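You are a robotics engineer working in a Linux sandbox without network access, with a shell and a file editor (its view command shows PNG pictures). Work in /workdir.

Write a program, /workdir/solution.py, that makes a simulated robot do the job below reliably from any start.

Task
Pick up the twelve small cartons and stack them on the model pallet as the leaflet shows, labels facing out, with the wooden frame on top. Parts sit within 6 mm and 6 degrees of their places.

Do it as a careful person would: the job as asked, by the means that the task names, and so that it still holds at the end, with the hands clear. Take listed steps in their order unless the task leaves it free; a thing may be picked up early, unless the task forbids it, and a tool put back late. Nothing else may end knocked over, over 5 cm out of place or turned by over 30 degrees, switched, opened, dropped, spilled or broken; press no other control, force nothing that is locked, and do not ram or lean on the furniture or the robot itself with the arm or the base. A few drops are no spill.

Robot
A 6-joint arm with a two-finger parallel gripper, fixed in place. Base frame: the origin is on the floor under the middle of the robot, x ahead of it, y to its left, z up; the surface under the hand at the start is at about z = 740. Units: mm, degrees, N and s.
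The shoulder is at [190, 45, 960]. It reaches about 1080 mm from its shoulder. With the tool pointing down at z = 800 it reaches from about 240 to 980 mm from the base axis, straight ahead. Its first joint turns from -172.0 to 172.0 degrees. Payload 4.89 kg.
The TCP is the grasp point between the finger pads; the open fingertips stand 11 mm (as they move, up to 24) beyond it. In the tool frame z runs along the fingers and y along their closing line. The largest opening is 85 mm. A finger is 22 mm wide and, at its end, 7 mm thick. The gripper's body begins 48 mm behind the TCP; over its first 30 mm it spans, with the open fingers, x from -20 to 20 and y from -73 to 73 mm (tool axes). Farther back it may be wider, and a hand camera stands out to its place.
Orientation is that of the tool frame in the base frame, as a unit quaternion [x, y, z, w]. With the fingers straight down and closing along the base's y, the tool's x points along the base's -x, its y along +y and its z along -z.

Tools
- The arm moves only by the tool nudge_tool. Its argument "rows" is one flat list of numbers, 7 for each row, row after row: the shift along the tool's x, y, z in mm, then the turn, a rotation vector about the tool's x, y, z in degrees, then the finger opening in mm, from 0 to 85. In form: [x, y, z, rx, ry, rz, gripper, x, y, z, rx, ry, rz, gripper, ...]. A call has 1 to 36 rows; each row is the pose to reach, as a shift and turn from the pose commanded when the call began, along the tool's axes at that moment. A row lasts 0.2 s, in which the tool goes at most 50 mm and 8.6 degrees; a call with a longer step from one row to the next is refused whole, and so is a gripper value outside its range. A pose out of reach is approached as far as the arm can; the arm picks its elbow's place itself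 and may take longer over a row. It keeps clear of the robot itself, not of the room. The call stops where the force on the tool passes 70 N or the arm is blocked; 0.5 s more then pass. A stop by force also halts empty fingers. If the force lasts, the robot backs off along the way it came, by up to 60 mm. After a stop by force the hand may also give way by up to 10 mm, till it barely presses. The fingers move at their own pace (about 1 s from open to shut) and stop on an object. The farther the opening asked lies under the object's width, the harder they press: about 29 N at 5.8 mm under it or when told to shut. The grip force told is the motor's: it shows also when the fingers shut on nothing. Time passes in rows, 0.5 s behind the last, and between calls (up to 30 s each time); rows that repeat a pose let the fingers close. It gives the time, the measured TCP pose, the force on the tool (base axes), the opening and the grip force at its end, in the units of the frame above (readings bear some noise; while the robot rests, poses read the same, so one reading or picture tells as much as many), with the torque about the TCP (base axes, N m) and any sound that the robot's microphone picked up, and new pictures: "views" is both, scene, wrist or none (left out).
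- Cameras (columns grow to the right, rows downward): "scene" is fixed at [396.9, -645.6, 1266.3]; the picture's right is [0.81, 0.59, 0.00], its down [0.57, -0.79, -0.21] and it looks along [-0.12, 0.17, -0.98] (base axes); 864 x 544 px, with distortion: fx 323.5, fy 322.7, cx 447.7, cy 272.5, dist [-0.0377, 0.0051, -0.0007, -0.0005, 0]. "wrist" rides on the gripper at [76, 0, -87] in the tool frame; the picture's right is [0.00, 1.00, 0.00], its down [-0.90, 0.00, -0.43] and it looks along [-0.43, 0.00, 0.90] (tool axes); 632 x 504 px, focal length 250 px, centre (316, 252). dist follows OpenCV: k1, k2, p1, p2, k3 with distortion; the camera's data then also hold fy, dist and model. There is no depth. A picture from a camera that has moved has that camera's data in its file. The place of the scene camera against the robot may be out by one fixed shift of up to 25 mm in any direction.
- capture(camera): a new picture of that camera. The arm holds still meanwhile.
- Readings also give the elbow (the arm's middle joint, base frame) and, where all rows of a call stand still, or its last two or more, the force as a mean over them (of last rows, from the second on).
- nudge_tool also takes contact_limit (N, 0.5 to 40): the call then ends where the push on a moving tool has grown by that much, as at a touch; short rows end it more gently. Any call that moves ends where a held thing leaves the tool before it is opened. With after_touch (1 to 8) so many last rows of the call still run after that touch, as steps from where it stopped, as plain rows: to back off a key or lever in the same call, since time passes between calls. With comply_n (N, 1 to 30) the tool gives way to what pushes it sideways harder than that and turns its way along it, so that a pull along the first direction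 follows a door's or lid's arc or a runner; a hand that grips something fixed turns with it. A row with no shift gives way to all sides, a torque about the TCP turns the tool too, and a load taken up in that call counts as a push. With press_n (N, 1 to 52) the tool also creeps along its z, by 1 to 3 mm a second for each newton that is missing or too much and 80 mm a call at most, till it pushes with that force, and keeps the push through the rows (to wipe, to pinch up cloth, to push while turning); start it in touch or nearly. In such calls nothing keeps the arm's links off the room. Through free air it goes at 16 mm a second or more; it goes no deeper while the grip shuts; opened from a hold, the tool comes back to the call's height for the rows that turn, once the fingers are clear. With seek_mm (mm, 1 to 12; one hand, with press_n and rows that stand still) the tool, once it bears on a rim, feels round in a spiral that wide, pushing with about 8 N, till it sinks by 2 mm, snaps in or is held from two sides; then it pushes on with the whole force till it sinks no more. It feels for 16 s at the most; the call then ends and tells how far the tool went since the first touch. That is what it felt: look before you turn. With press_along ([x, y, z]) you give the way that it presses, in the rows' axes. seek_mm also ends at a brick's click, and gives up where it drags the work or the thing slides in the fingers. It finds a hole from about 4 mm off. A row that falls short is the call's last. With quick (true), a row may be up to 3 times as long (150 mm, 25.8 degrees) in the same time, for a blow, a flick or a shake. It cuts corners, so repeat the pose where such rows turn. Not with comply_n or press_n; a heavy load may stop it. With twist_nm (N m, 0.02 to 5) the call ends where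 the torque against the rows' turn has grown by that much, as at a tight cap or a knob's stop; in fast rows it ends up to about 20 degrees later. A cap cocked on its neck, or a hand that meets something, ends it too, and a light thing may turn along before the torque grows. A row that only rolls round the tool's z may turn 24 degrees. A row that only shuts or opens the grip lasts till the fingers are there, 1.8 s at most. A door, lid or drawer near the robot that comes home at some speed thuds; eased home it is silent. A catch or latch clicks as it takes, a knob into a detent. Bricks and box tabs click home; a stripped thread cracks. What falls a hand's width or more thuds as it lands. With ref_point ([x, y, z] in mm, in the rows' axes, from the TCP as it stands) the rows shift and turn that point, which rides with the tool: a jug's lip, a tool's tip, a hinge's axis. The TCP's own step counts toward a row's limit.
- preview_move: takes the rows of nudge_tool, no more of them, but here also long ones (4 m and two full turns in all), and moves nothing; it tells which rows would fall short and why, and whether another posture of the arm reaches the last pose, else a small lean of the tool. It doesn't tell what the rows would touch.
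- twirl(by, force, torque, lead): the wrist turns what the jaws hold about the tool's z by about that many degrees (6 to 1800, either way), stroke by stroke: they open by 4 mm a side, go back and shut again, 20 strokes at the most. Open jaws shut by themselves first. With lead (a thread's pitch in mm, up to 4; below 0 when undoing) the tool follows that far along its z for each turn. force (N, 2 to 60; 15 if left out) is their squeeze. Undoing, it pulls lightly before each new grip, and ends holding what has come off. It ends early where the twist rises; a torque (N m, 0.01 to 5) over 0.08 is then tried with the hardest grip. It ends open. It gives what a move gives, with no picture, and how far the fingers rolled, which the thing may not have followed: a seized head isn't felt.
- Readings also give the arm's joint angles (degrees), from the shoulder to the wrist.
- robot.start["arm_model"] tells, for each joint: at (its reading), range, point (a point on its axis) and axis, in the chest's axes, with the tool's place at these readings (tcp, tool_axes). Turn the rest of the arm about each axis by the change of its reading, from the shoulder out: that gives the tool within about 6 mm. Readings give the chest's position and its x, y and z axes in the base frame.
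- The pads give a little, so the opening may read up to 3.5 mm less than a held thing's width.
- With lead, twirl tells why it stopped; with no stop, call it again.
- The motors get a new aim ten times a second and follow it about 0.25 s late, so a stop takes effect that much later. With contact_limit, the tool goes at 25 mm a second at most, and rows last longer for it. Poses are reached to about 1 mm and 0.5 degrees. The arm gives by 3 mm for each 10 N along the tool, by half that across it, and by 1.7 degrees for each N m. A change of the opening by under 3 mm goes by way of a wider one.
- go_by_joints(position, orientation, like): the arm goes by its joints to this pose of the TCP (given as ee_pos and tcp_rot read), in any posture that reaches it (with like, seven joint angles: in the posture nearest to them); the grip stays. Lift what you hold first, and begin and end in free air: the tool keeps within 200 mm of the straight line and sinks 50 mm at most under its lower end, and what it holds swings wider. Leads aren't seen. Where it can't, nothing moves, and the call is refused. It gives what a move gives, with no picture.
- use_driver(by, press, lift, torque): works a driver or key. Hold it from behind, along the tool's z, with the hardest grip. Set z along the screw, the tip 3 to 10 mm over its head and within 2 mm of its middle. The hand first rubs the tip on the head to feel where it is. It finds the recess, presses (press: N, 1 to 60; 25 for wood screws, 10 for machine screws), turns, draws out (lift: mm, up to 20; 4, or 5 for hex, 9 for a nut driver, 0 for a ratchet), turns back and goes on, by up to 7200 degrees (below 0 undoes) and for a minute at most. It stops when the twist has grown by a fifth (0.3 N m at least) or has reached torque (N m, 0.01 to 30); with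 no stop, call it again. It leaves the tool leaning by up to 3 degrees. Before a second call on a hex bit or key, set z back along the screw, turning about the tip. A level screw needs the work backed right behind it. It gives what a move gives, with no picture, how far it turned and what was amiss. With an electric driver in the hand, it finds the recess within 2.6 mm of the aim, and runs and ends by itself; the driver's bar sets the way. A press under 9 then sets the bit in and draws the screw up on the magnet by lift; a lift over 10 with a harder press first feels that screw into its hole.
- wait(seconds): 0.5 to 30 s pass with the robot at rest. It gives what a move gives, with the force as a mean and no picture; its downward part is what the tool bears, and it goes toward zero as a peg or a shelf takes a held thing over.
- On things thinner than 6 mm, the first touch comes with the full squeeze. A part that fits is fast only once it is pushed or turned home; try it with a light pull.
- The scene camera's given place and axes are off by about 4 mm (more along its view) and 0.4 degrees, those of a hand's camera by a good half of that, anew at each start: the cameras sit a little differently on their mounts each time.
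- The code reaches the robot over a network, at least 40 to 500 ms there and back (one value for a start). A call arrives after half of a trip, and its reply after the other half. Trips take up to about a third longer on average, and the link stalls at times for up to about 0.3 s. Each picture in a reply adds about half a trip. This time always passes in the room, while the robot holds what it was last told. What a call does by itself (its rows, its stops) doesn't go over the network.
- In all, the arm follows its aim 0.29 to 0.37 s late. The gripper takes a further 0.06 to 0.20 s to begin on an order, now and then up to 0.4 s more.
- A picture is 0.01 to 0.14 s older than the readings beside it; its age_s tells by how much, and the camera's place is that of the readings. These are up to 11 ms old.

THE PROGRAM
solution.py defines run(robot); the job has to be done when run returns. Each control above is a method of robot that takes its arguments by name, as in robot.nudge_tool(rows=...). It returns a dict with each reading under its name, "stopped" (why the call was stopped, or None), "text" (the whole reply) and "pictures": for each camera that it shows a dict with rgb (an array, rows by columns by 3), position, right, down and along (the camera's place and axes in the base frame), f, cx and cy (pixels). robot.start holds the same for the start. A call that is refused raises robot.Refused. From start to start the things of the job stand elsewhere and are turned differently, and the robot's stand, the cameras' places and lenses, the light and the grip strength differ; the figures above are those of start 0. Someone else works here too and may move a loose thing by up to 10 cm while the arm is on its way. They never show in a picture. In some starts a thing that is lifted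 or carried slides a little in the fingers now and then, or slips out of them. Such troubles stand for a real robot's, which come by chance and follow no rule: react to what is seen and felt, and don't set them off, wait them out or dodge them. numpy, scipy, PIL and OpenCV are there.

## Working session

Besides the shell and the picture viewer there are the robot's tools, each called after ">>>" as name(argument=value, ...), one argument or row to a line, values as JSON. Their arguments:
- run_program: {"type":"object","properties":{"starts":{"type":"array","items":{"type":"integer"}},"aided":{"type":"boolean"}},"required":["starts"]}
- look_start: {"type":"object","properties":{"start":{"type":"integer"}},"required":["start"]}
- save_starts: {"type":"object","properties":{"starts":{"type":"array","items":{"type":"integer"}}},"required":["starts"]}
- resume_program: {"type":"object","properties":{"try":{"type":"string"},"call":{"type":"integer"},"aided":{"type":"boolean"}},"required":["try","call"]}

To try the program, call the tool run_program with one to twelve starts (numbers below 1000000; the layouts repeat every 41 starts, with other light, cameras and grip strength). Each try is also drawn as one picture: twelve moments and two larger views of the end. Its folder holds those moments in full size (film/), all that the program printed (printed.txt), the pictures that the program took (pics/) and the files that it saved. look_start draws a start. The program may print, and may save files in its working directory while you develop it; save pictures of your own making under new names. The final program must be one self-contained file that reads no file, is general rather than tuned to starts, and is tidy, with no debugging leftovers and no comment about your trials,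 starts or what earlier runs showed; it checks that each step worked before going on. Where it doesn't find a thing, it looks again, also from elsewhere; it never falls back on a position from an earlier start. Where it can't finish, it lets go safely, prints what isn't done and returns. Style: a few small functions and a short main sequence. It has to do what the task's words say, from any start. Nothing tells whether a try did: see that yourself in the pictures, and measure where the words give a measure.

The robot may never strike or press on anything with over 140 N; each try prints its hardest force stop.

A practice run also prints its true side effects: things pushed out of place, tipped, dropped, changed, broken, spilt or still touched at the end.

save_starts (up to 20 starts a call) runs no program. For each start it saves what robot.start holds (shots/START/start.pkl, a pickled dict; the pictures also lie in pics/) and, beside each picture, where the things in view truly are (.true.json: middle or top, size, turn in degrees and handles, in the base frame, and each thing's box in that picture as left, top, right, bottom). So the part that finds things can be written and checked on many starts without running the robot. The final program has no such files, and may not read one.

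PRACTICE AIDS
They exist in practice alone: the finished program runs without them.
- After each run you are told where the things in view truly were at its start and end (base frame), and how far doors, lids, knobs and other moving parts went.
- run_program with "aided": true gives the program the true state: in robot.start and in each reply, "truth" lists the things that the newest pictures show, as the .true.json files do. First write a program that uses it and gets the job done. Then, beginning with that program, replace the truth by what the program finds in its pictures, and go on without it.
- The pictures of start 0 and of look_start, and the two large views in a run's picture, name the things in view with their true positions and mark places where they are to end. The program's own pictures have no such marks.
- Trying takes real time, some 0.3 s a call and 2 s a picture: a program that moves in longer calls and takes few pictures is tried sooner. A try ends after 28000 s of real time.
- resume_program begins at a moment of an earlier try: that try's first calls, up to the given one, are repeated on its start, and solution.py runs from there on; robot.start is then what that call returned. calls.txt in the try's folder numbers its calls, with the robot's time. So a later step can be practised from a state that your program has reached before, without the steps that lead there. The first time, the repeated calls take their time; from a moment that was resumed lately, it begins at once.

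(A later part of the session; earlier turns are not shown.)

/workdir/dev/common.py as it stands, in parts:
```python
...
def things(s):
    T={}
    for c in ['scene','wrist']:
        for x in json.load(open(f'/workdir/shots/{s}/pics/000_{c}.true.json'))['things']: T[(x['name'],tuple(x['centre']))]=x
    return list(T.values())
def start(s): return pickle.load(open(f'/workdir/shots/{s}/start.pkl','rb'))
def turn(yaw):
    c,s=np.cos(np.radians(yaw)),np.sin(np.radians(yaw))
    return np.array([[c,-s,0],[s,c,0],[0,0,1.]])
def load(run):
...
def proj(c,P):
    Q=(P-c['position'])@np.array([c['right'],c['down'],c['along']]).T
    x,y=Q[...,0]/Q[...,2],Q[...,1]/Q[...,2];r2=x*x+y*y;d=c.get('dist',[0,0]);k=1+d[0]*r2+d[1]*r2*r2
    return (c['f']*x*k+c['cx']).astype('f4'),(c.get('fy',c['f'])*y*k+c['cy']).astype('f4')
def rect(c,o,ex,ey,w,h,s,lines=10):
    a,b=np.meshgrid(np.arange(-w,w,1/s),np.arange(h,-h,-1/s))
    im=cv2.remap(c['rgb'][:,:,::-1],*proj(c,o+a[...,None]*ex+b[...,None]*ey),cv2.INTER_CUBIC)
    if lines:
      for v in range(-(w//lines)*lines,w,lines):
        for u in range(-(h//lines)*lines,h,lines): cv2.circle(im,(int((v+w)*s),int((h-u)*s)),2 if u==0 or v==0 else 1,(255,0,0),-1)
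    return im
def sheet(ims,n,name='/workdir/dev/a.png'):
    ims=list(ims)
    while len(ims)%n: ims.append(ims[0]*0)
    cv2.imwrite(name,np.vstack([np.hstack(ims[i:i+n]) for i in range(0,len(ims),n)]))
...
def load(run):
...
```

View /workdir/dev/a.png

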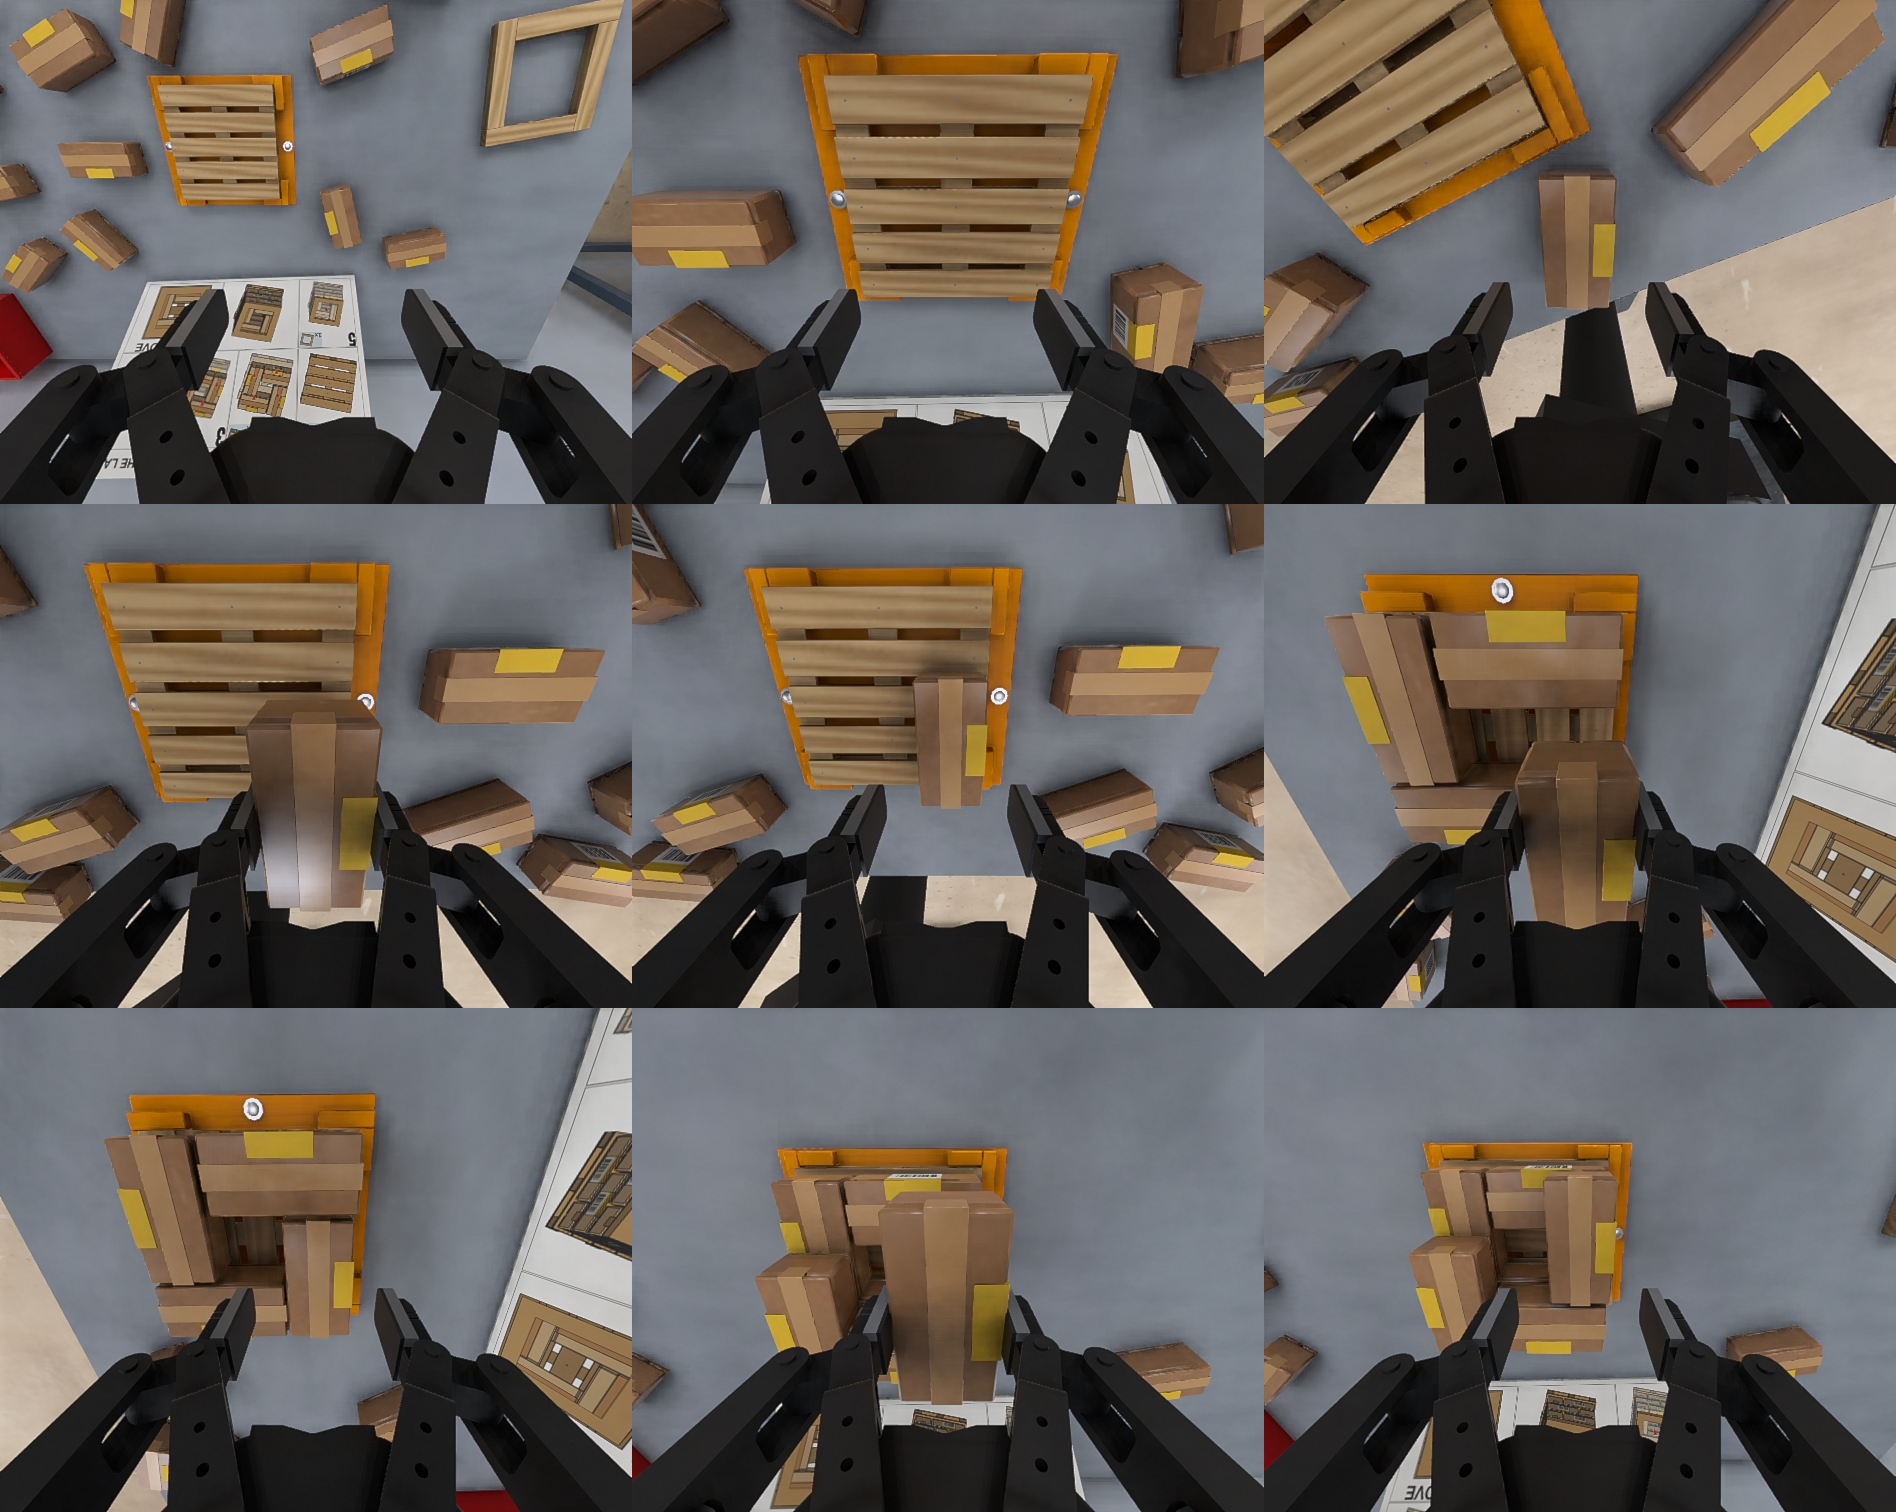

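View /workdir/dev/b.png

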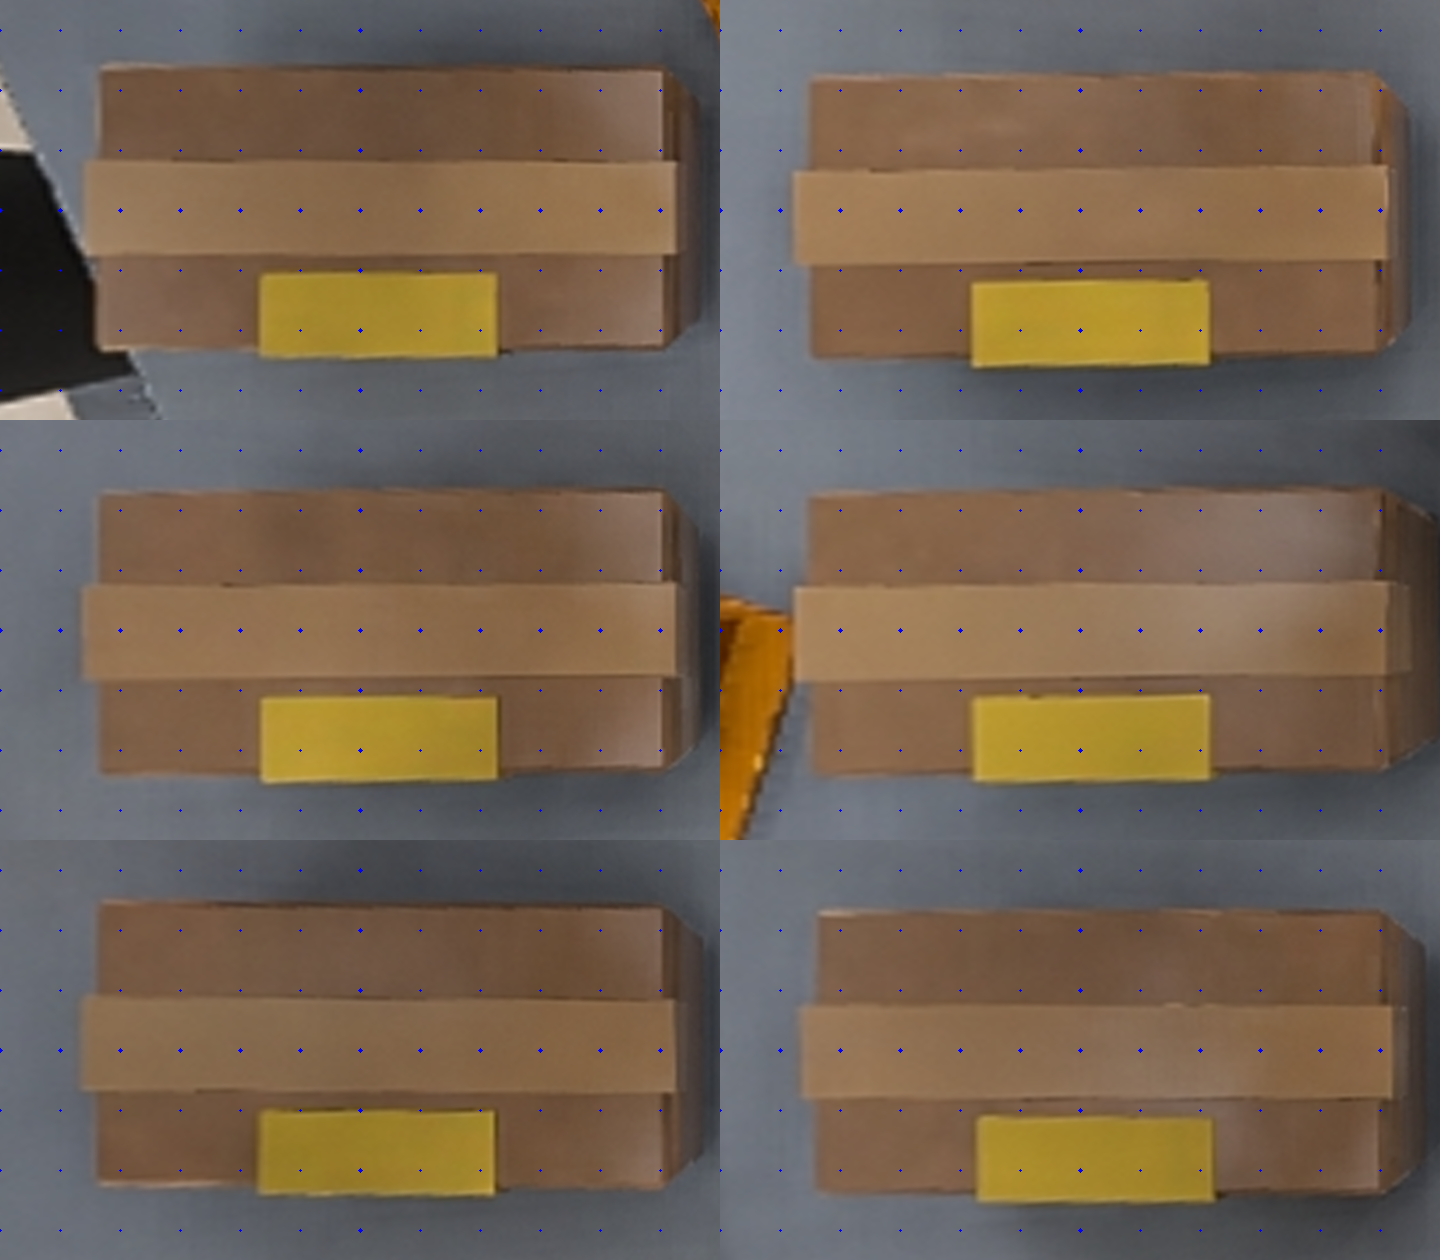

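```bash
cd /workdir; python3 - <<'E'
import sys; sys.path.insert(0,'/workdir/dev')
from common import *
L=load('007_start0');R=turn(-135);ims=[]
for k,z in((4,767),(4,743),(5,743),(5,767)):
    d=[d for d in L if d['k']==k][0]
    ims.append(rect(d['pictures']['wrist'],np.array([357,-499,z]),R[:,0],R[:,1],110,110,3))
M=pickle.load(open('runs/004_start37/log.pkl','rb'))
R=turn(5);ims.append(rect(M[-1]['pictures']['wrist'],np.array([855,-162,756]),R[:,0],R[:,1],110,110,3))
c=M[5]['pictures']['wrist'];R=turn(-149)
ims.append(rect(c,np.array([491,-687,761])-R[:,1]*25,R[:,0],R[:,2],55,55,6))
sheet(ims,3)
E
```

```text
(no output)
```

View /workdir/dev/a.png

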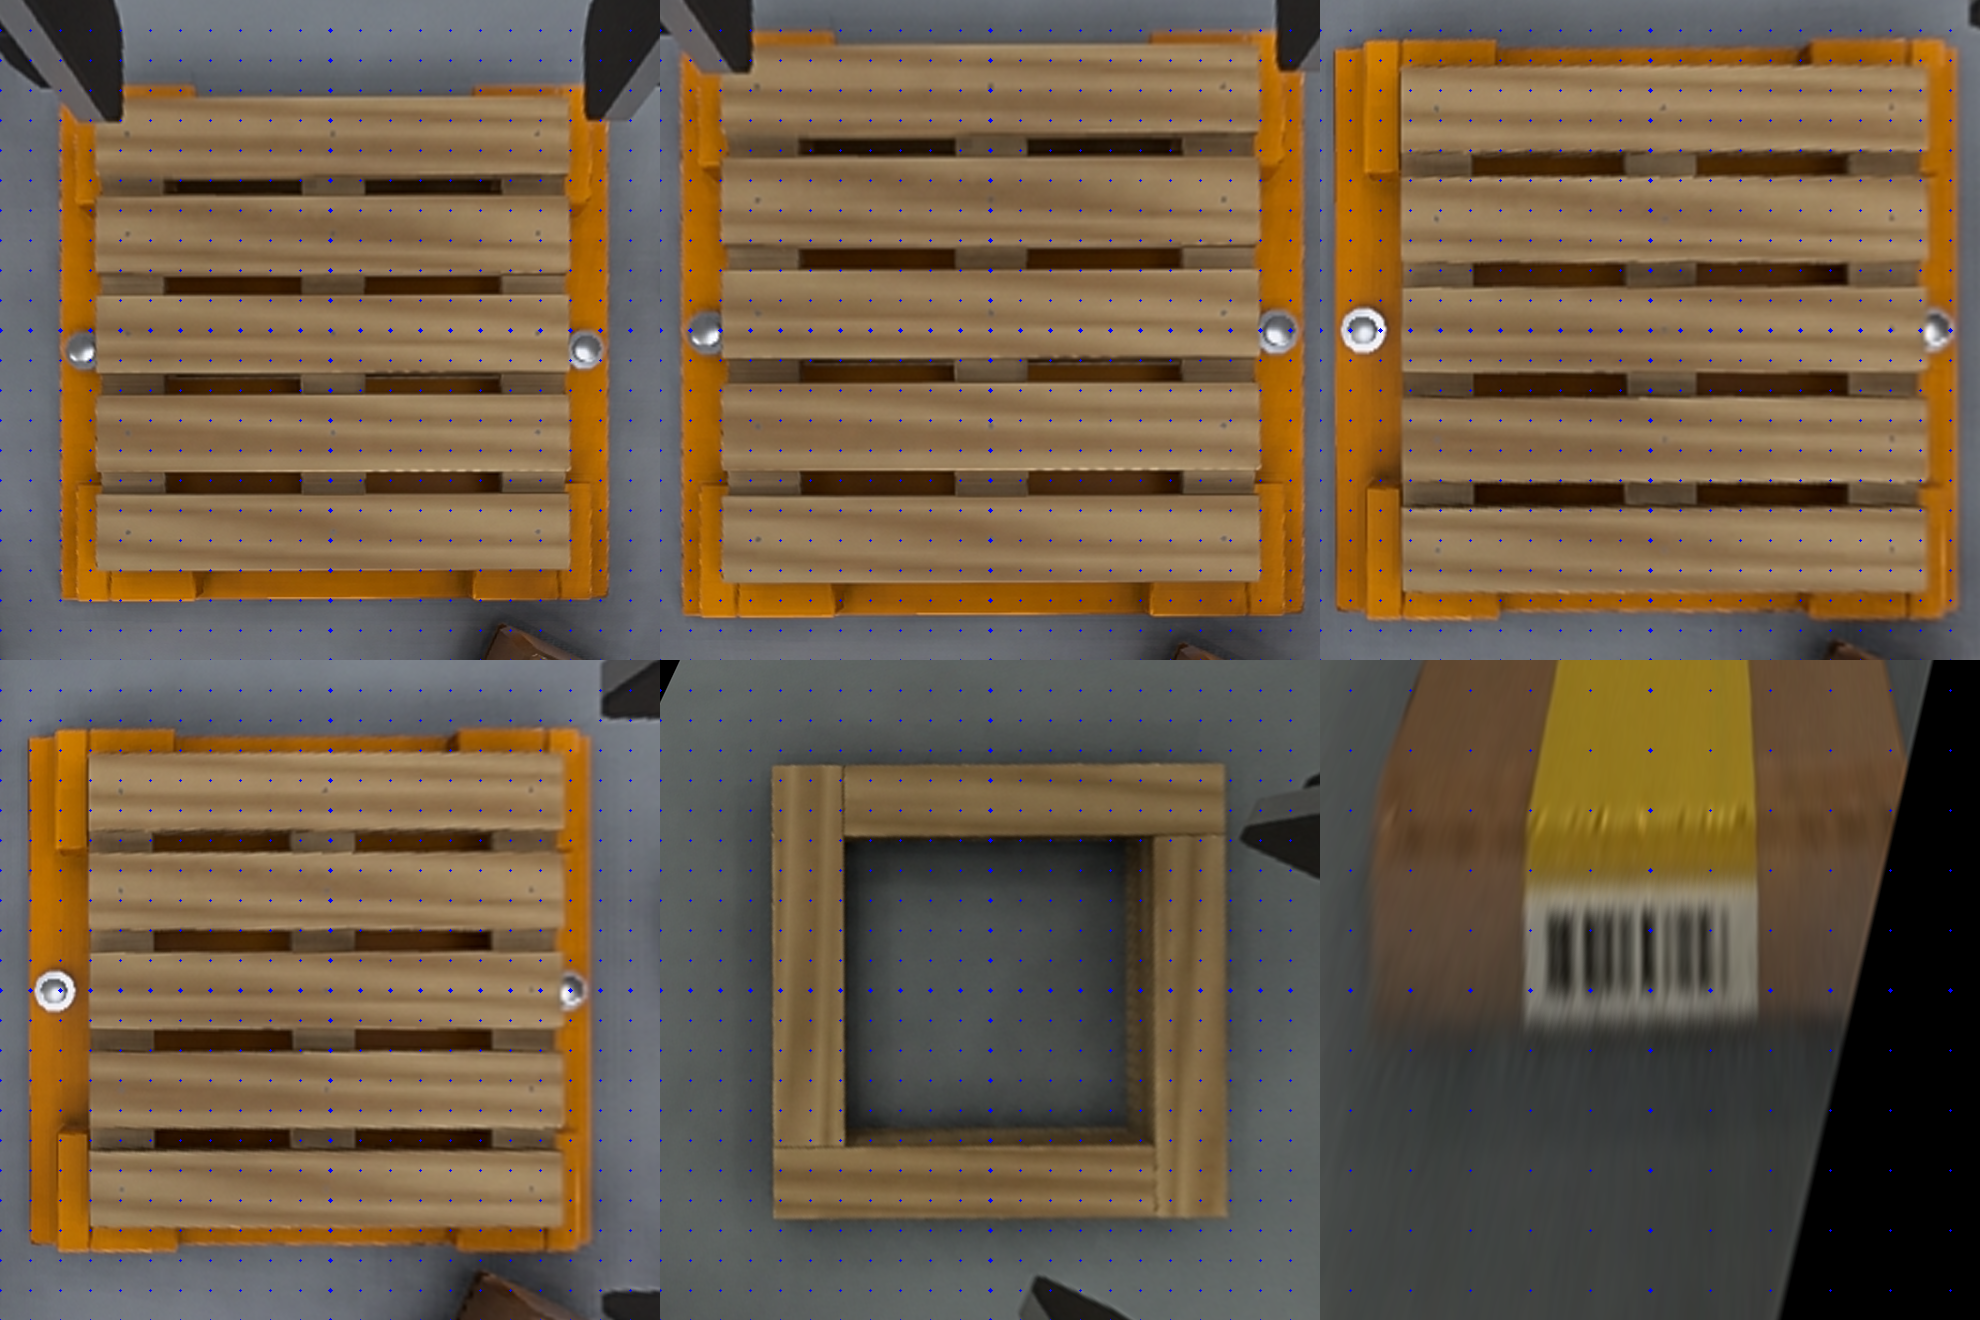

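```bash
cd /workdir; python3 - <<'E'
import sys; sys.path.insert(0,'/workdir/dev')
from common import *
D={}
def table(rgb):
    a=rgb[::4,::4].reshape(-1,3).astype(float)+1
    a=a[(a[:,1]>45)&(a.max(1)<245)]
    u,v=np.log(a[:,0]/a[:,1]),np.log(a[:,1]/a[:,2])
    return a,u,v
for s in range(40):
    d=start(s);T=things(s)
    for cn,c in d['pictures'].items():
        im=cv2.GaussianBlur(c['rgb'].astype('f4'),(0,0),.6);S={}
        def add(k,t,pts):
            P=np.array(t['centre'])+np.array(pts,float)@turn(t['yaw']).T
            x,y=proj(c,P)
            for a,b in zip(x,y):
                if 2<a<im.shape[1]-3 and 2<b<(im.shape[0]-3 if cn=='scene' else 280): S.setdefault(k,[]).append(im[int(b),int(a)])
        for t in T:
            if t['name']=='small carton':
                add('tag',t,[[0,-18,21]]);add('tape',t,[[20,0,21],[-20,0,21]]);add('body',t,[[20,16,21],[-20,16,21]]);add('table',t,[[0,70,-21],[0,-70,-21],[90,0,-21],[-90,0,-21]])
            if t['name']=='top frame': add('frame',t,[[64,0,8],[0,64,8],[-64,0,8],[0,-64,8]])
            if t['name']=='model pallet': add('wood',t,[[0,0,12],[30,33,12],[-30,-33,12]]);add('orange',t,[[98,40,-12],[-98,40,-12],[98,-40,-12],[-98,-40,-12]])
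        if len(S.get('tag',[]))<4: continue
        M={k:np.median(v,0) for k,v in S.items()}
        for k,m in M.items():
            if k=='table': D.setdefault(k,[]).append([np.log(m[0]/m[1]),np.log(m[1]/m[2]),m[1]]);continue
            m=(m+1)/M['table'];D.setdefault(k,[]).append([np.log(m[0]/m[1]),np.log(m[1]/m[2]),m[1]])
for k,v in D.items(): print(k,len(v),'\n',np.round(np.percentile(v,[0,10,50,90,100],axis=0).T,2))
E
```

```text
tag 65 
 [[0.15 0.18 0.21 0.24 0.31]
 [0.24 0.59 1.06 1.24 1.28]
 [0.96 1.13 1.38 1.46 1.51]]
tape 65 
 [[0.18 0.22 0.26 0.28 0.3 ]
 [0.28 0.34 0.38 0.43 0.5 ]
 [0.98 1.06 1.13 1.19 1.2 ]]
body 65 
 [[0.22 0.25 0.3  0.32 0.34]
 [0.19 0.26 0.33 0.36 0.4 ]
 [0.77 0.89 0.93 0.98 1.03]]
table 65 
 [[-9.0000e-02 -4.0000e-02  1.0000e-02  5.0000e-02  1.2000e-01]
 [-8.0000e-02 -3.0000e-02  3.0000e-02  7.0000e-02  1.5000e-01]
 [ 9.1380e+01  9.9850e+01  1.1487e+02  1.3416e+02  1.4572e+02]]
frame 41 
 [[0.08 0.15 0.2  0.22 0.27]
 [0.06 0.24 0.35 0.39 0.45]
 [0.41 0.65 1.06 1.24 1.41]]
wood 33 
 [[0.16 0.18 0.22 0.26 0.42]
 [0.31 0.35 0.38 0.43 0.9 ]
 [0.51 0.99 1.11 1.19 1.23]]
orange 40 
 [[-0.04  0.18  0.5   0.56  0.58]
 [ 0.09  0.22  2.06  4.01  4.32]
 [ 0.82  0.84  0.9   0.96  1.1 ]]
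```

```bash
cd /workdir; mkdir -p src; cat > src/1_shapes.py <<'E'
"""Stack twelve cartons on the model pallet as a pinwheel load and lay the frame on top.

Things are found by fitting their edges to pictures of the wrist camera, which is first
calibrated on the pallet. Every move is planned from the latest poses and checked by sight
and touch. Units are mm, degrees and N. A tool pose is [x, y, z, yaw, pitch]: the yaw is that of
the camera's side, and the pitch swings the fingertips toward that side.
"""
from collections import namedtuple
from dataclasses import dataclass, replace
from functools import cache
from itertools import combinations, product

import cv2
import numpy as np
from scipy.spatial.transform import Rotation

X, Y, Z = np.eye(3)
TABLE_GUESS = 740.0
WARM, YELLOW, BRIGHT = range(3)          # the channels in which edges are sought


# ---------------------------------------------------------------- shapes and places

def spin(vector):
    """The rotation matrix of a rotation vector."""
    return cv2.Rodrigues(np.radians(np.array(vector, float)))[0]


def wrap(angle):
    return (angle + 180) % 360 - 180


def bearing(vector):
    return np.degrees(np.arctan2(vector[1], vector[0]))


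def norm(vector):
    return np.linalg.norm(vector, axis=-1)


def edge(start, end, out, face, channel, contrast, spacing=5, other_face=(0, 0, 0)):
    """Samples of a line across which the channel falls by the contrast, going outward.

    They show where just one of the two faces is turned to the camera."""
    start, run = np.array(start, float), np.subtract(end, start)
    count = max(round(norm(run) / spacing), 1)
    return [[*(start + run * (i + 0.5) / count), *run / norm(run), *out, *face, *other_face, channel, contrast]
            for i in range(count)]


def outline(half, contrast, spacing, hole=False):
    """The edges of a block against the table, or those of an upright hole through it."""
    rows = []
    for (a, b), sign_a, sign_b in product(combinations(np.eye(3), 2), (-1, 1), (-1, 1)):
        if hole and not b[2]:
            continue
        middle, run = (sign_a * a + sign_b * b) * half, np.cross(a, b) * half
        side, other = sign_a * a * (-1 if hole else 1), sign_b * b
        rows += edge(middle - run, middle + run, side + other, side, WARM, contrast, spacing, other)
    return rows


def patch(middle, a, b, channel, contrast, spacing):
    """The border of a rectangle with the half sides a and b, seen from the side of a x b."""
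    face = np.cross(a, b) / norm(np.cross(a, b))
    return [row for out, run in ((a, b), (-a, b), (b, a), (-b, a))
            for row in edge(middle + out - run, middle + out + run, out / norm(out), face, channel, contrast, spacing)]


class Shape:
    """Blocks (lowest and highest corner) that fill a thing, and the edges that show of it."""

    def __init__(self, name, blocks, edges=(), spacing=10):
        self.name = name
        low, high = np.array(blocks, float).transpose(1, 0, 2)
        self.middles, self.halves = (low + high) / 2, abs(high - low) / 2
        self.half = abs(np.array(blocks)).max((0, 1))
        self.edges = np.array(edges, float)
        skin = []
        for middle, half in zip(self.middles, self.halves):
            grid = np.array(list(product(*[np.linspace(-1, 1, int(2 * h / spacing) + 2) for h in half])))
            skin.append(middle + half * grid[abs(grid).max(1) == 1])
        self.skin = np.vstack(skin)


def carton_shape():
    """The label is on the -y side; its yellow head folds over onto the top, beside the tape."""
    edges = outline(np.array([48.5, 24.3, 20.3]), 0.2, 8)
    edges += patch(np.array([0, -18, 21]), 20 * X, 7 * Y, YELLOW, 0.18, 3)
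    edges += edge([-20, -25, 13], [20, -25, 13], -Z, -Y, YELLOW, 0.18)
    for start, end, y in ((-47, 47, 8), (-47, -23, -8), (23, 47, -8)):
        edges += edge([start, y, 21], [end, y, 21], Y * np.sign(y), Z, BRIGHT, 0.17)
    return Shape("carton", [([-50, -25, -21], [50, 25, 21])], edges)


def frame_shape():
    bars = [(spin(Z * yaw) @ [-52, -76, -8], spin(Z * yaw) @ [52, -52, 8]) for yaw in range(0, 360, 90)]
    corners = [(spin(Z * yaw) @ [52, 52, -8], spin(Z * yaw) @ [76, 76, 8]) for yaw in range(0, 360, 90)]
    edges = outline(np.array([76, 76, 8]), 0.18, 8) + outline(np.array([52, 52, 8]), 0.18, 8, hole=True)
    return Shape("frame", bars + corners, edges)


def pallet_shape():
    """The origin is the middle of the deck, 27 mm over the table; an orange holder lies below."""
    edges = patch(-24 * Z, 104 * X, 94 * Y, WARM, 0.5, 25)
    for sign in (-1, 1):
        edges += edge([-78, 80 * sign, 0], [78, 80 * sign, 0], sign * Y, Z, WARM, -0.35)
        for y in np.linspace(-67, 67, 5):
            edges += edge([80 * sign, y - 11, 0], [80 * sign, y + 11, 0], sign * X, Z, WARM, -0.35)
            if y * sign < 60:
                edges += edge([-55, y + 13 * sign, 0], [55, y + 13 * sign, 0], sign * Y, Z, BRIGHT, 0.5, 12)
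    return Shape("pallet", [([-80, -80, -27], [80, 80, 0]), ([-104, -94, -27], [104, 94, -14])], edges, 40)


def leaflet_shape():
    """The origin is the middle of the sheet's foot; y runs up the sheet."""
    edges = edge([-210, 0, 0], [210, 0, 0], -Y, Z, BRIGHT, 0.4, 12)
    for sign in (-1, 1):
        edges += edge([210 * sign, 0, 0], [210 * sign, 160, 0], sign * X, Z, BRIGHT, 0.4, 12)
    return Shape("leaflet", [([-210, 0, -30], [210, 330, 0])], edges, 100)


def fingertip(opening):
    """How far the fingertips stand beyond the TCP; the linkage swings them out as they shut."""
    return np.sqrt(57.5 ** 2 - (opening / 2 - 5.5) ** 2) - 33


@cache
def hand_shape(opening):
    y, tip = opening / 2, fingertip(opening)
    blocks = [([-20, -73, -95], [20, 73, -48]), ([-57, -40, -135], [40, 40, -83]), ([55, -16, -120], [101, 16, -83])]
    for side in (-1, 1):
        blocks += [([-11, side * y, tip - 38], [11, side * (y + 14), tip]),
                   ([-20, side * y, -48], [20, side * (y + 34), tip - 38])]
    return Shape("hand", blocks, spacing=13)


CARTON, FRAME, PALLET, LEAFLET = carton_shape(), frame_shape(), pallet_shape(), leaflet_shape()
DECK_HEIGHT = 27
LEAFLET_SLOPE = 54


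@dataclass(eq=False)
class Thing:
    """A shape at a place. Its grain is the size of a pixel in the picture that showed it there."""
    shape: Shape
    at: np.ndarray
    axes: np.ndarray
    grain: float = np.inf

    def world(self, points):
        return self.at + np.asarray(points) @ self.axes.T

    def moved(self, shift, turn=(0, 0, 0)):
        return replace(self, at=self.at + shift, axes=spin(turn) @ self.axes)

    @property
    def height(self):
        """From its middle up to its highest corner."""
        return abs(self.axes[2]) @ self.shape.half


def offset(thing, other):
    """How far two poses of a thing lie apart, and by how many degrees; the frame fits any way round."""
    turn = thing.axes.T @ other.axes
    if thing.shape is FRAME:
        cosine = abs(turn).max(1).sum()
    else:
        cosine = np.trace(turn)
    return norm(thing.at - other.at), np.degrees(np.arccos(np.clip((cosine - 1) / 2, -1, 1)))


def blocks_of(things):
    """Middles, axes and half sizes of all blocks of these things."""
    return (np.vstack([t.world(t.shape.middles) for t in things]),
            np.array([t.axes for t in things for _ in t.shape.halves]),
            np.vstack([t.shape.halves for t in things]))


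def gap(points, things):
    """The least room between the points and the things; negative where a point is inside one."""
    middle = points.mean(0)
    spread = norm(points - middle).max()
    things = [t for t in things if norm(t.at - middle) < spread + norm(t.shape.half) + 70]
    if not things:
        return np.inf
    middles, axes, halves = blocks_of(things)
    beyond = abs((points - middles[:, None]) @ axes) - halves[:, None]
    return (norm(np.maximum(beyond, 0)) + np.minimum(beyond.max(-1), 0)).min()


def room(thing, others):
    return gap(thing.world(thing.shape.skin), others)

E
cat > src/2_vision.py <<'E'

# ---------------------------------------------------------------- seeing

Sighting = namedtuple("Sighting", "thing match shown")
FLAT, FREE = np.array([1, 1, 0, 0, 0, 1]), np.ones(6)       # which of three shifts and three turns a fit may use


class View:
    """A picture as three channels that shade hardly changes, with its camera and the hand before it."""

    def __init__(self, picture, hand=None):
        rgb = np.ascontiguousarray(picture["rgb"], np.float32)
        self.focal = np.array([picture["f"], picture.get("fy", picture["f"])], float)
        self.centre = np.array([picture["cx"], picture["cy"]], float) - 0.5
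        if picture.get("dist") is not None:
            lens = np.vstack([np.c_[np.diag(self.focal), self.centre], Z])
            rgb = cv2.undistort(rgb, lens, np.array(picture["dist"], float))
        red, green, blue = cv2.split(cv2.GaussianBlur(rgb, (0, 0), 0.7))
        total = red + green + blue + 30
        self.channels = np.vstack([(red - blue) / total, (2 * green - red - blue) / total, np.log(green + 10)])
        self.size = np.array(green.shape[::-1])
        self.given = (np.array(picture["position"], float),
                      np.array([picture["right"], picture["down"], picture["along"]], float))
        self.hand = [hand] if hand else []
        self.adjust(np.zeros(6))

    def adjust(self, mount):
        """Correct the camera's given place by a shift and a turn in its own axes."""
        position, axes = self.given
        self.position, self.axes = position + mount[:3] @ axes, spin(mount[3:]) @ axes
        return self

    def pixels(self, points):
        local = (points - self.position) @ self.axes.T
        return local[..., :2] / np.maximum(local[..., 2:], 1) * self.focal + self.centre

    def holds(self, points):
        pixels = self.pixels(points)
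        return ((pixels > 3) & (pixels < self.size - 4)).all(-1)

    def grain(self, point):
        return norm(point - self.position) / self.focal[0]

    def read(self, columns, rows, channel):
        rows = np.clip(rows, 0, self.size[1] - 1) + np.float32(channel * self.size[1])
        return cv2.remap(self.channels, np.float32(columns), np.float32(rows), cv2.INTER_LINEAR,
                         borderMode=cv2.BORDER_REPLICATE)

    def first_hit(self, points, things):
        """Where the sight line to each point first meets a thing, as a share of the way to the point."""
        if not things:
            return np.full(len(points), np.inf)
        middles, axes, halves = blocks_of(things)
        start, run = (self.position - middles[:, None]) @ axes, (points - self.position) @ axes + 1e-9
        sides = np.stack([(-halves[:, None] - start) / run, (halves[:, None] - start) / run])
        enter, leave = sides.min(0).max(-1), sides.max(0).min(-1)
        return np.where((enter < leave) & (enter > 0), enter, np.inf).min(0)


def shown_edges(view, thing, others):
    """The edge samples that the view should show, and their share of those turned toward it."""
    edges = thing.shape.edges
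    points = thing.world(edges[:, :3])
    sight = (view.position - points) @ thing.axes
    facing = [(edges[:, i:i + 3] * sight).sum(1) / norm(sight) for i in (9, 12)]
    rim = edges[:, 12:15].any(1)
    turned = np.where(rim, facing[0] * facing[1] < 0, facing[0] > 0.3)
    hit = view.first_hit(points, others)
    shown = turned & view.holds(points) & (view.first_hit(points, view.hand) > 0.99)
    shown &= hit > 1 - 6 / norm(sight)
    return edges[shown & ~(rim & (hit < 9))], shown.sum() / max(turned.sum(), 1)


def find_edges(view, thing, edges, reach):
    """Search across each edge sample; gives the pixels found, the normals there and how sure each is."""
    pixels, ahead, outside = (view.pixels(thing.world(edges[:, :3] + step))
                              for step in (0, edges[:, 3:6], edges[:, 6:9]))
    normals = (ahead - pixels)[:, ::-1] * [1, -1]
    normals *= (np.sign((normals * (outside - pixels)).sum(1)) / (norm(normals) + 1e-9))[:, None]
    reach = max(reach / view.grain(thing.at), 2.5)
    steps = np.arange(-np.ceil(reach) - 3, np.ceil(reach) + 3.1, 0.5)
    line = pixels[:, None] + normals[:, None] * steps[:, None]
    profile = view.read(line[..., 0], line[..., 1], edges[:, 15:16])
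    fall, steps = (profile[:, :-6] - profile[:, 6:]) / edges[:, 16:17], steps[3:-3]
    best = 3 + (np.minimum(fall, 1.5) * (1 - 0.4 * abs(steps) / reach))[:, 3:-3].argmax(1)
    rows, around = np.arange(len(edges))[:, None], best[:, None] + np.arange(-3, 4)
    peak = fall[rows, around].max(1)
    weight = np.maximum(fall[rows, around] - 0.6 * peak[:, None], 1e-9)
    shift = (steps[around] * weight).sum(1) / weight.sum(1)
    return pixels + normals * shift[:, None], normals, np.clip(4 * peak - 1, 0, 1)


def misfit(view, thing, edges, found):
    """How many pixels each found edge lies off the thing's own; rounded rims count less."""
    pixels, normals, _ = found
    miss = ((view.pixels(thing.world(edges[:, :3])) - pixels) * normals).sum(1)
    return miss * np.where(edges[:, 12:15].any(1), 0.5, 1)


def solve(residuals, weights, spread, scale):
    """A robust least-squares step; spread says how far each unknown may be expected to go."""
    free = np.diag(spread * 1.0)[spread > 0]
    base = residuals(0 * free[0])
    slope = np.array([(residuals(step * 0.01) - base) / 0.01 for step in free])
    x = np.zeros(len(free))
    for width in scale * np.array([4, 2, 1, 1, 1]):
        pull = slope * weights / (1 + ((base + x @ slope) / width) ** 2)
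        x = np.linalg.solve(pull @ slope.T + np.eye(len(x)), -pull @ base)
    return x @ free


def fit(thing, views, others, free=FLAT, axes=np.eye(3), reaches=(8, 5, 3, 2)):
    """Draw a pose onto the edges in the views. The sighting tells what share of its edges were met."""
    for reach in (*reaches, 0):
        shown = [(view, *shown_edges(view, thing, others)) for view in views]
        seen = [(view, edges, find_edges(view, thing, edges, reach)) for view, edges, _ in shown if len(edges)]
        if sum(len(edges) for _, edges, _ in seen) < 15:
            return Sighting(thing, 0, 0)
        sure = np.concatenate([found[2] for _, _, found in seen])

        def residuals(x):
            trial = thing.moved(axes @ x[:3], axes @ x[3:])
            return np.concatenate([misfit(view, trial, edges, found) for view, edges, found in seen])

        if reach:
            x = solve(residuals, sure, 5 * free, max(reach / 4, 0.6))
            thing = thing.moved(axes @ x[:3], axes @ x[3:])
    met = sure * (abs(residuals(np.zeros(6))) < 1.1)
    channels = np.concatenate([edges[:, 15] for _, edges, _ in seen])
    weakest = min(met[channels == c].mean() for c in range(3) if (channels == c).sum() >= 5)
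    grain = min(view.grain(thing.at) for view, _, _ in seen)
    return Sighting(replace(thing, grain=grain), (met.mean() + weakest) / 2, max(share for _, _, share in shown))


def sweep(shape, views, places, attitudes, probe=5):
    """The poses among these places and attitudes whose edges best suit the views, best first."""
    places = places[np.any([view.holds(places) for view in views], axis=0)]
    if not len(places):
        return
    edges = shape.edges[::2]
    scores = np.zeros((len(attitudes), len(places)))
    for view in views:
        inside = view.holds(places)
        middles = np.float32((places[inside] - view.position) @ view.axes.T)
        for score, axes in zip(scores, attitudes * bool(inside.any())):
            sides = []
            for step in (-probe, probe):
                arms = np.float32((edges[:, :3] + step * edges[:, 6:9]) @ (view.axes @ axes).T)
                depth = np.maximum(middles[:, 2:] + arms[:, 2], 1)
                sides.append(view.read(*[(middles[:, i:i + 1] + arms[:, i]) / depth * float(view.focal[i])
                                         + float(view.centre[i]) for i in (0, 1)], edges[:, 15]))
            score[inside] += np.clip((sides[0] - sides[1]) / np.float32(edges[:, 16]), -1, 1).sum(1)
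    best, attitude = scores.max(0), scores.argmax(0)
    while best.max() > 0.15 * len(edges):
        i = best.argmax()
        yield Thing(shape, places[i], attitudes[attitude[i]])
        best[norm(places - places[i]) < 25] = 0


def places_around(middle, radius, z, spacing=8):
    steps = np.arange(-radius, radius + 1, spacing)
    places = np.array(np.meshgrid(middle[0] + steps, middle[1] + steps, [z])).reshape(3, -1).T
    return places[norm(places[:, :2] - middle[:2]) <= radius]


def headings(span, step, axes=np.eye(3)):
    return [spin(Z * yaw) @ axes for yaw in np.arange(0, span, step)]


def calibrate(pallet, views, others):
    """Fit the pallet's pose and the error of the camera's mount together to views from all sides."""
    mount = np.zeros(6)
    for reach in (7, 5, 3, 2, 2):
        edges = [shown_edges(view.adjust(mount), pallet, others)[0] for view in views]
        seen = [(view, own, find_edges(view, pallet, own, reach)) for view, own in zip(views, edges) if len(own)]
        sure = np.concatenate([found[2] for _, _, found in seen])

        def residuals(x):
            trial = pallet.moved(x[:3], x[3:6])
            return np.concatenate([misfit(view.adjust(mount + x[6:]), trial, own, found) for view, own, found in seen])

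        x = solve(residuals, sure, np.array([9, 9, 9, 0, 0, 5, 3, 3, 3, 0.5, 0.5, 0.5]), max(reach / 4, 0.5))
        pallet, mount = pallet.moved(x[:3], x[3:6]), mount + x[6:]
    return pallet, mount, np.mean(sure * (abs(residuals(np.zeros(12))) < 1.1))

E
cat > dev/t1.py <<'E'
import sys,time; sys.path.insert(0,'/workdir/dev')
from common import *
exec(open('/workdir/src/1_shapes.py').read()+open('/workdir/src/2_vision.py').read())
np.set_printoptions(precision=2,suppress=True,linewidth=160)
def mkview(d,cam='wrist'):
    h=Thing(hand_shape(round(d['opening'])),np.array(d['ee_pos']),Rotation.from_quat(d['tcp_rot']).as_matrix())
    return View(d['pictures'][cam],h)
def tr(t):
    c=np.array(t['centre'],float);R=turn(t['yaw'])
    if t['name']=='small carton': return Thing(CARTON,c,R)
    if t['name']=='top frame': return Thing(FRAME,c,R)
    if t['name']=='model pallet': return Thing(PALLET,c+[0,0,12],R)
    return Thing(LEAFLET,c+R@[0,-96.5,-133],R@spin(X*54))
def draw(img,view,things,others=()):
    im=cv2.resize(img[:,:,::-1],None,fx=2,fy=2,interpolation=cv2.INTER_CUBIC)
    for t in things:
        e,_=shown_edges(view,t,[o for o in list(things)+list(others) if o is not t])
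        for p,c in zip(view.pixels(t.world(e[:,:3])),e[:,15]): cv2.circle(im,(int(p[0]*2+1),int(p[1]*2+1)),1,[(0,255,0),(255,0,0),(0,0,255)][int(c)],-1)
    return im
if __name__=='__main__':
    L=load('007_start0')
    cal=[d for d in L if d['tag']=='calib'];T=[tr(t) for t in L[1]['truth']]
    P=[t for t in T if t.shape is PALLET][0];O=[t for t in T if t is not P]
    t0=time.time();p,m,q=calibrate(P.moved([3,-2,0],[0,0,1]),[mkview(d) for d in cal+L[1:2]],O);print(p.at,bearing(p.axes[:,0]),m,q,time.time()-t0)
    for d in L:
        v=mkview(d).adjust(m);T=[tr(t) for t in d['truth']]+[p]*(not any(t['name']=='model pallet' for t in d['truth']))
        out=[]
        for t in T:
            if t.shape is PALLET: continue
            held=t.shape is CARTON and d['tag']=='carry' and norm(t.at-d['ee_pos'])<40
            t0=time.time();s=fit(t.moved([2,-2,0],[0,0,3]),[v],[o for o in T if o is not t],*((np.array([1,1,1,0,1,1]),v.hand[0].axes) if held else ()))
            if s.shown>.45: out.append('%s%s g%.1f m%.2f s%.2f e%.1f/%.1f'%(t.shape.name[0],'H'*int(held),s.thing.grain,s.match,s.shown,*offset(s.thing,t)))
        print(d['k'],d['tag'],' | '.join(out))
    print(time.time()-t0)
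    sheet([draw(L[k]['pictures']['wrist']['rgb'],mkview(L[k]).adjust(m),[tr(t) for t in L[k]['truth']]) for k in(1,3)],2)
E
python3 dev/t1.py | cut -c1-260
```

```text
[ 357.21 -499.56  769.21] -135.2114136015107 [ 1.12  2.13 -2.89  0.05  0.33 -0.23] 0.8886713899059212 0.16363930702209473
1 survey c g1.7 m0.98 s0.97 e1.4/0.5 | c g1.7 m0.98 s1.00 e1.2/0.6 | c g1.7 m0.99 s1.00 e2.8/0.2 | c g2.0 m0.99 s1.00 e3.6/0.4 | c g1.9 m0.92 s1.00 e1.8/0.4 | c g1.9 m0.98 s1.00 e2.6/0.3 | c g2.1 m0.99 s0.77 e2.5/0.5 | c g2.3 m0.99 s1.00 e5.0/0.0 | c g2.2 m0.7
2 survey c g1.9 m0.97 s0.50 e1.4/0.6 | c g2.2 m0.99 s1.00 e1.8/0.7 | c g2.1 m0.99 s1.00 e2.7/0.2 | c g2.4 m0.99 s1.00 e3.7/0.6 | c g2.9 m0.94 s0.97 e5.9/0.1 | c g1.7 m0.74 s1.00 e1.5/0.5 | c g1.8 m1.00 s1.00 e2.9/0.1 | c g2.0 m1.00 s1.00 e2.7/0.8 | f g2.2 m0.9
3 survey c g1.9 m0.64 s0.63 e1.5/0.2 | c g2.1 m0.99 s1.00 e3.4/0.2 | c g2.0 m1.00 s1.00 e3.4/0.6 | f g1.7 m1.00 s1.00 e2.2/0.3
4 calib c g1.1 m0.95 s0.89 e3.2/0.4
5 calib c g1.2 m0.85 s0.88 e1.4/0.5 | c g1.4 m1.00 s0.82 e3.5/0.4
6 calib c g1.1 m0.76 s1.00 e0.4/0.2 | c g1.4 m0.67 s0.55 e2.3/0.5 | c g1.4 m0.80 s0.51 e2.6/0.6
7 calib c g1.2 m0.92 s0.52 e2.8/1.1 | c g1.0 m0.76 s0.52 e1.8/0.6 | c g1.2 m0.61 s0.52 e2.1/0.2
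8 hover c g0.8 m0.88 s1.00 e0.3/0.3 | c g0.8 m0.86 s0.90 e1.7/0.5 | c g1.4 m0.86 s0.50 e3.2/0.1
9 carry cH g0.5 m0.60 s0.77 e1.7/2.2 | c g1.0 m0.73 s1.00 e2.0/0.2 | c g1.7 m0.61 s0.55 e3.9/0.8 | c g1.4 m0.63 s0.91 e2.4/0.1
10 placed c g0.8 m0.79 s1.00 e1.1/0.0 | c g1.0 m0.75 s1.00 e2.0/0.3 | c g1.7 m0.60 s0.75 e3.4/0.0 | c g1.8 m0.53 s0.45 e1.1/1.2 | c g1.4 m0.66 s0.91 e1.8/0.3
11 hover c g0.9 m0.92 s0.96 e1.1/0.7 | c g0.8 m0.84 s1.00 e1.7/0.3
12 carry c g0.7 m0.77 s1.00 e1.8/0.2 | cH g0.5 m0.80 s0.88 e0.9/2.8
13 placed c g0.8 m0.77 s1.00 e1.7/0.1 | c g0.8 m0.77 s0.91 e1.2/0.1 | c g1.3 m0.99 s0.68 e2.6/0.1
14 hover c g0.8 m0.88 s1.00 e0.8/0.1 | c g0.9 m0.69 s0.95 e0.8/0.6
15 carry c g0.8 m0.84 s0.90 e2.4/0.3 | c g0.7 m0.75 s1.00 e0.8/0.1 | cH g0.5 m0.76 s0.83 e1.9/1.4
16 placed c g0.9 m0.96 s0.91 e2.3/0.2 | c g0.7 m0.76 s1.00 e0.9/0.0 | c g1.7 m0.95 s0.61 e5.9/0.6 | c g1.1 m0.92 s0.53 e1.7/0.7 | c g0.8 m0.80 s1.00 e1.7/0.1 | c g1.6 m0.94 s0.49 e3.9/1.0
17 hover c g0.7 m0.68 s0.97 e0.8/0.7 | c g0.8 m0.99 s1.00 e1.6/0.3
18 carry c g0.8 m0.87 s0.90 e0.5/0.1 | cH g0.6 m0.91 s0.60 e2.5/0.9 | c g0.7 m0.81 s1.00 e1.0/0.0
19 placed c g0.9 m1.00 s0.90 e0.4/0.1 | c g0.8 m0.74 s0.91 e2.0/0.7 | c g0.7 m0.73 s1.00 e0.9/0.1
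20 hover c g0.8 m0.90 s1.00 e0.3/0.6 | c g0.9 m0.67 s0.72 e1.0/0.2
21 carry cH g0.5 m0.65 s0.82 e1.9/2.2 | c g1.9 m0.68 s0.54 e1.8/3.2 | c g1.7 m0.98 s0.57 e3.8/0.9 | c g0.9 m0.89 s0.59 e2.4/1.4 | c g1.0 m1.00 s0.92 e1.1/0.1
22 placed c g0.8 m0.89 s1.00 e0.8/0.7 | c g1.3 m0.89 s0.73 e2.6/0.5 | c g1.8 m0.99 s0.82 e3.9/0.4 | c g0.9 m0.70 s0.61 e2.3/1.6 | c g1.0 m1.00 s0.93 e1.1/0.0
23 hover c g0.8 m0.90 s1.00 e0.9/0.3 | c g1.0 m0.94 s0.55 e3.8/0.4 | l g1.8 m0.04 s0.81 e1.9/5.4
24 carry c g1.0 m1.00 s0.92 e0.5/0.0 | cH g0.5 m0.73 s0.85 e2.0/1.9 | c g0.8 m1.00 s0.51 e0.9/1.2
25 placed c g1.0 m1.00 s0.72 e2.5/1.2 | c g1.0 m1.00 s0.92 e0.4/0.0 | c g0.8 m0.72 s1.00 e1.6/0.6 | c g0.9 m1.00 s0.61 e1.1/1.6
26 hover c g0.8 m0.91 s1.00 e1.9/0.5
27 carry c g1.0 m1.00 s0.55 e2.2/0.2 | c g0.8 m1.00 s0.51 e0.2/1.6 | cH g0.5 m0.70 s0.86 e2.4/3.1
28 placed c g1.1 m1.00 s0.54 e2.2/0.1 | c g1.0 m1.00 s0.57 e3.1/1.2 | c g1.0 m0.96 s0.63 e0.4/2.1 | c g1.0 m0.91 s0.69 e3.4/0.1 | c g0.8 m0.88 s1.00 e2.3/0.1
29 hover c g0.7 m0.80 s1.00 e0.9/0.6
30 carry c g0.7 m0.66 s0.86 e2.3/0.5 | c g0.9 m0.87 s0.50 e3.1/1.3 | cH g0.5 m0.64 s0.97 e1.0/1.3
31 placed c g0.8 m0.72 s0.95 e2.2/0.7 | c g0.9 m0.94 s0.64 e2.5/0.8 | c g0.9 m0.92 s0.72 e1.9/0.0 | c g0.7 m0.72 s1.00 e0.7/0.7
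32 hover c g0.8 m0.63 s0.96 e0.3/0.5 | c g0.8 m0.95 s1.00 e1.6/0.1
33 carry c g1.2 m0.79 s1.00 e2.4/0.5 | c g1.3 m1.00 s0.93 e3.6/0.1 | c g1.4 m0.77 s1.00 e4.4/0.2
34 lost c g1.4 m0.60 s0.66 e2.8/0.2 | c g1.3 m0.86 s1.00 e1.4/0.4 | c g1.4 m1.00 s1.00 e2.2/0.2 | c g1.6 m0.77 s1.00 e2.8/0.4 | c g1.9 m0.72 s0.87 e4.9/0.4
35 hover c g1.3 m1.00 s1.00 e1.5/0.3 | c g1.4 m0.99 s1.00 e2.1/0.1 | c g1.6 m0.79 s1.00 e2.5/0.5 | c g2.0 m0.65 s0.49 e4.0/1.2
0.002104520797729492
```

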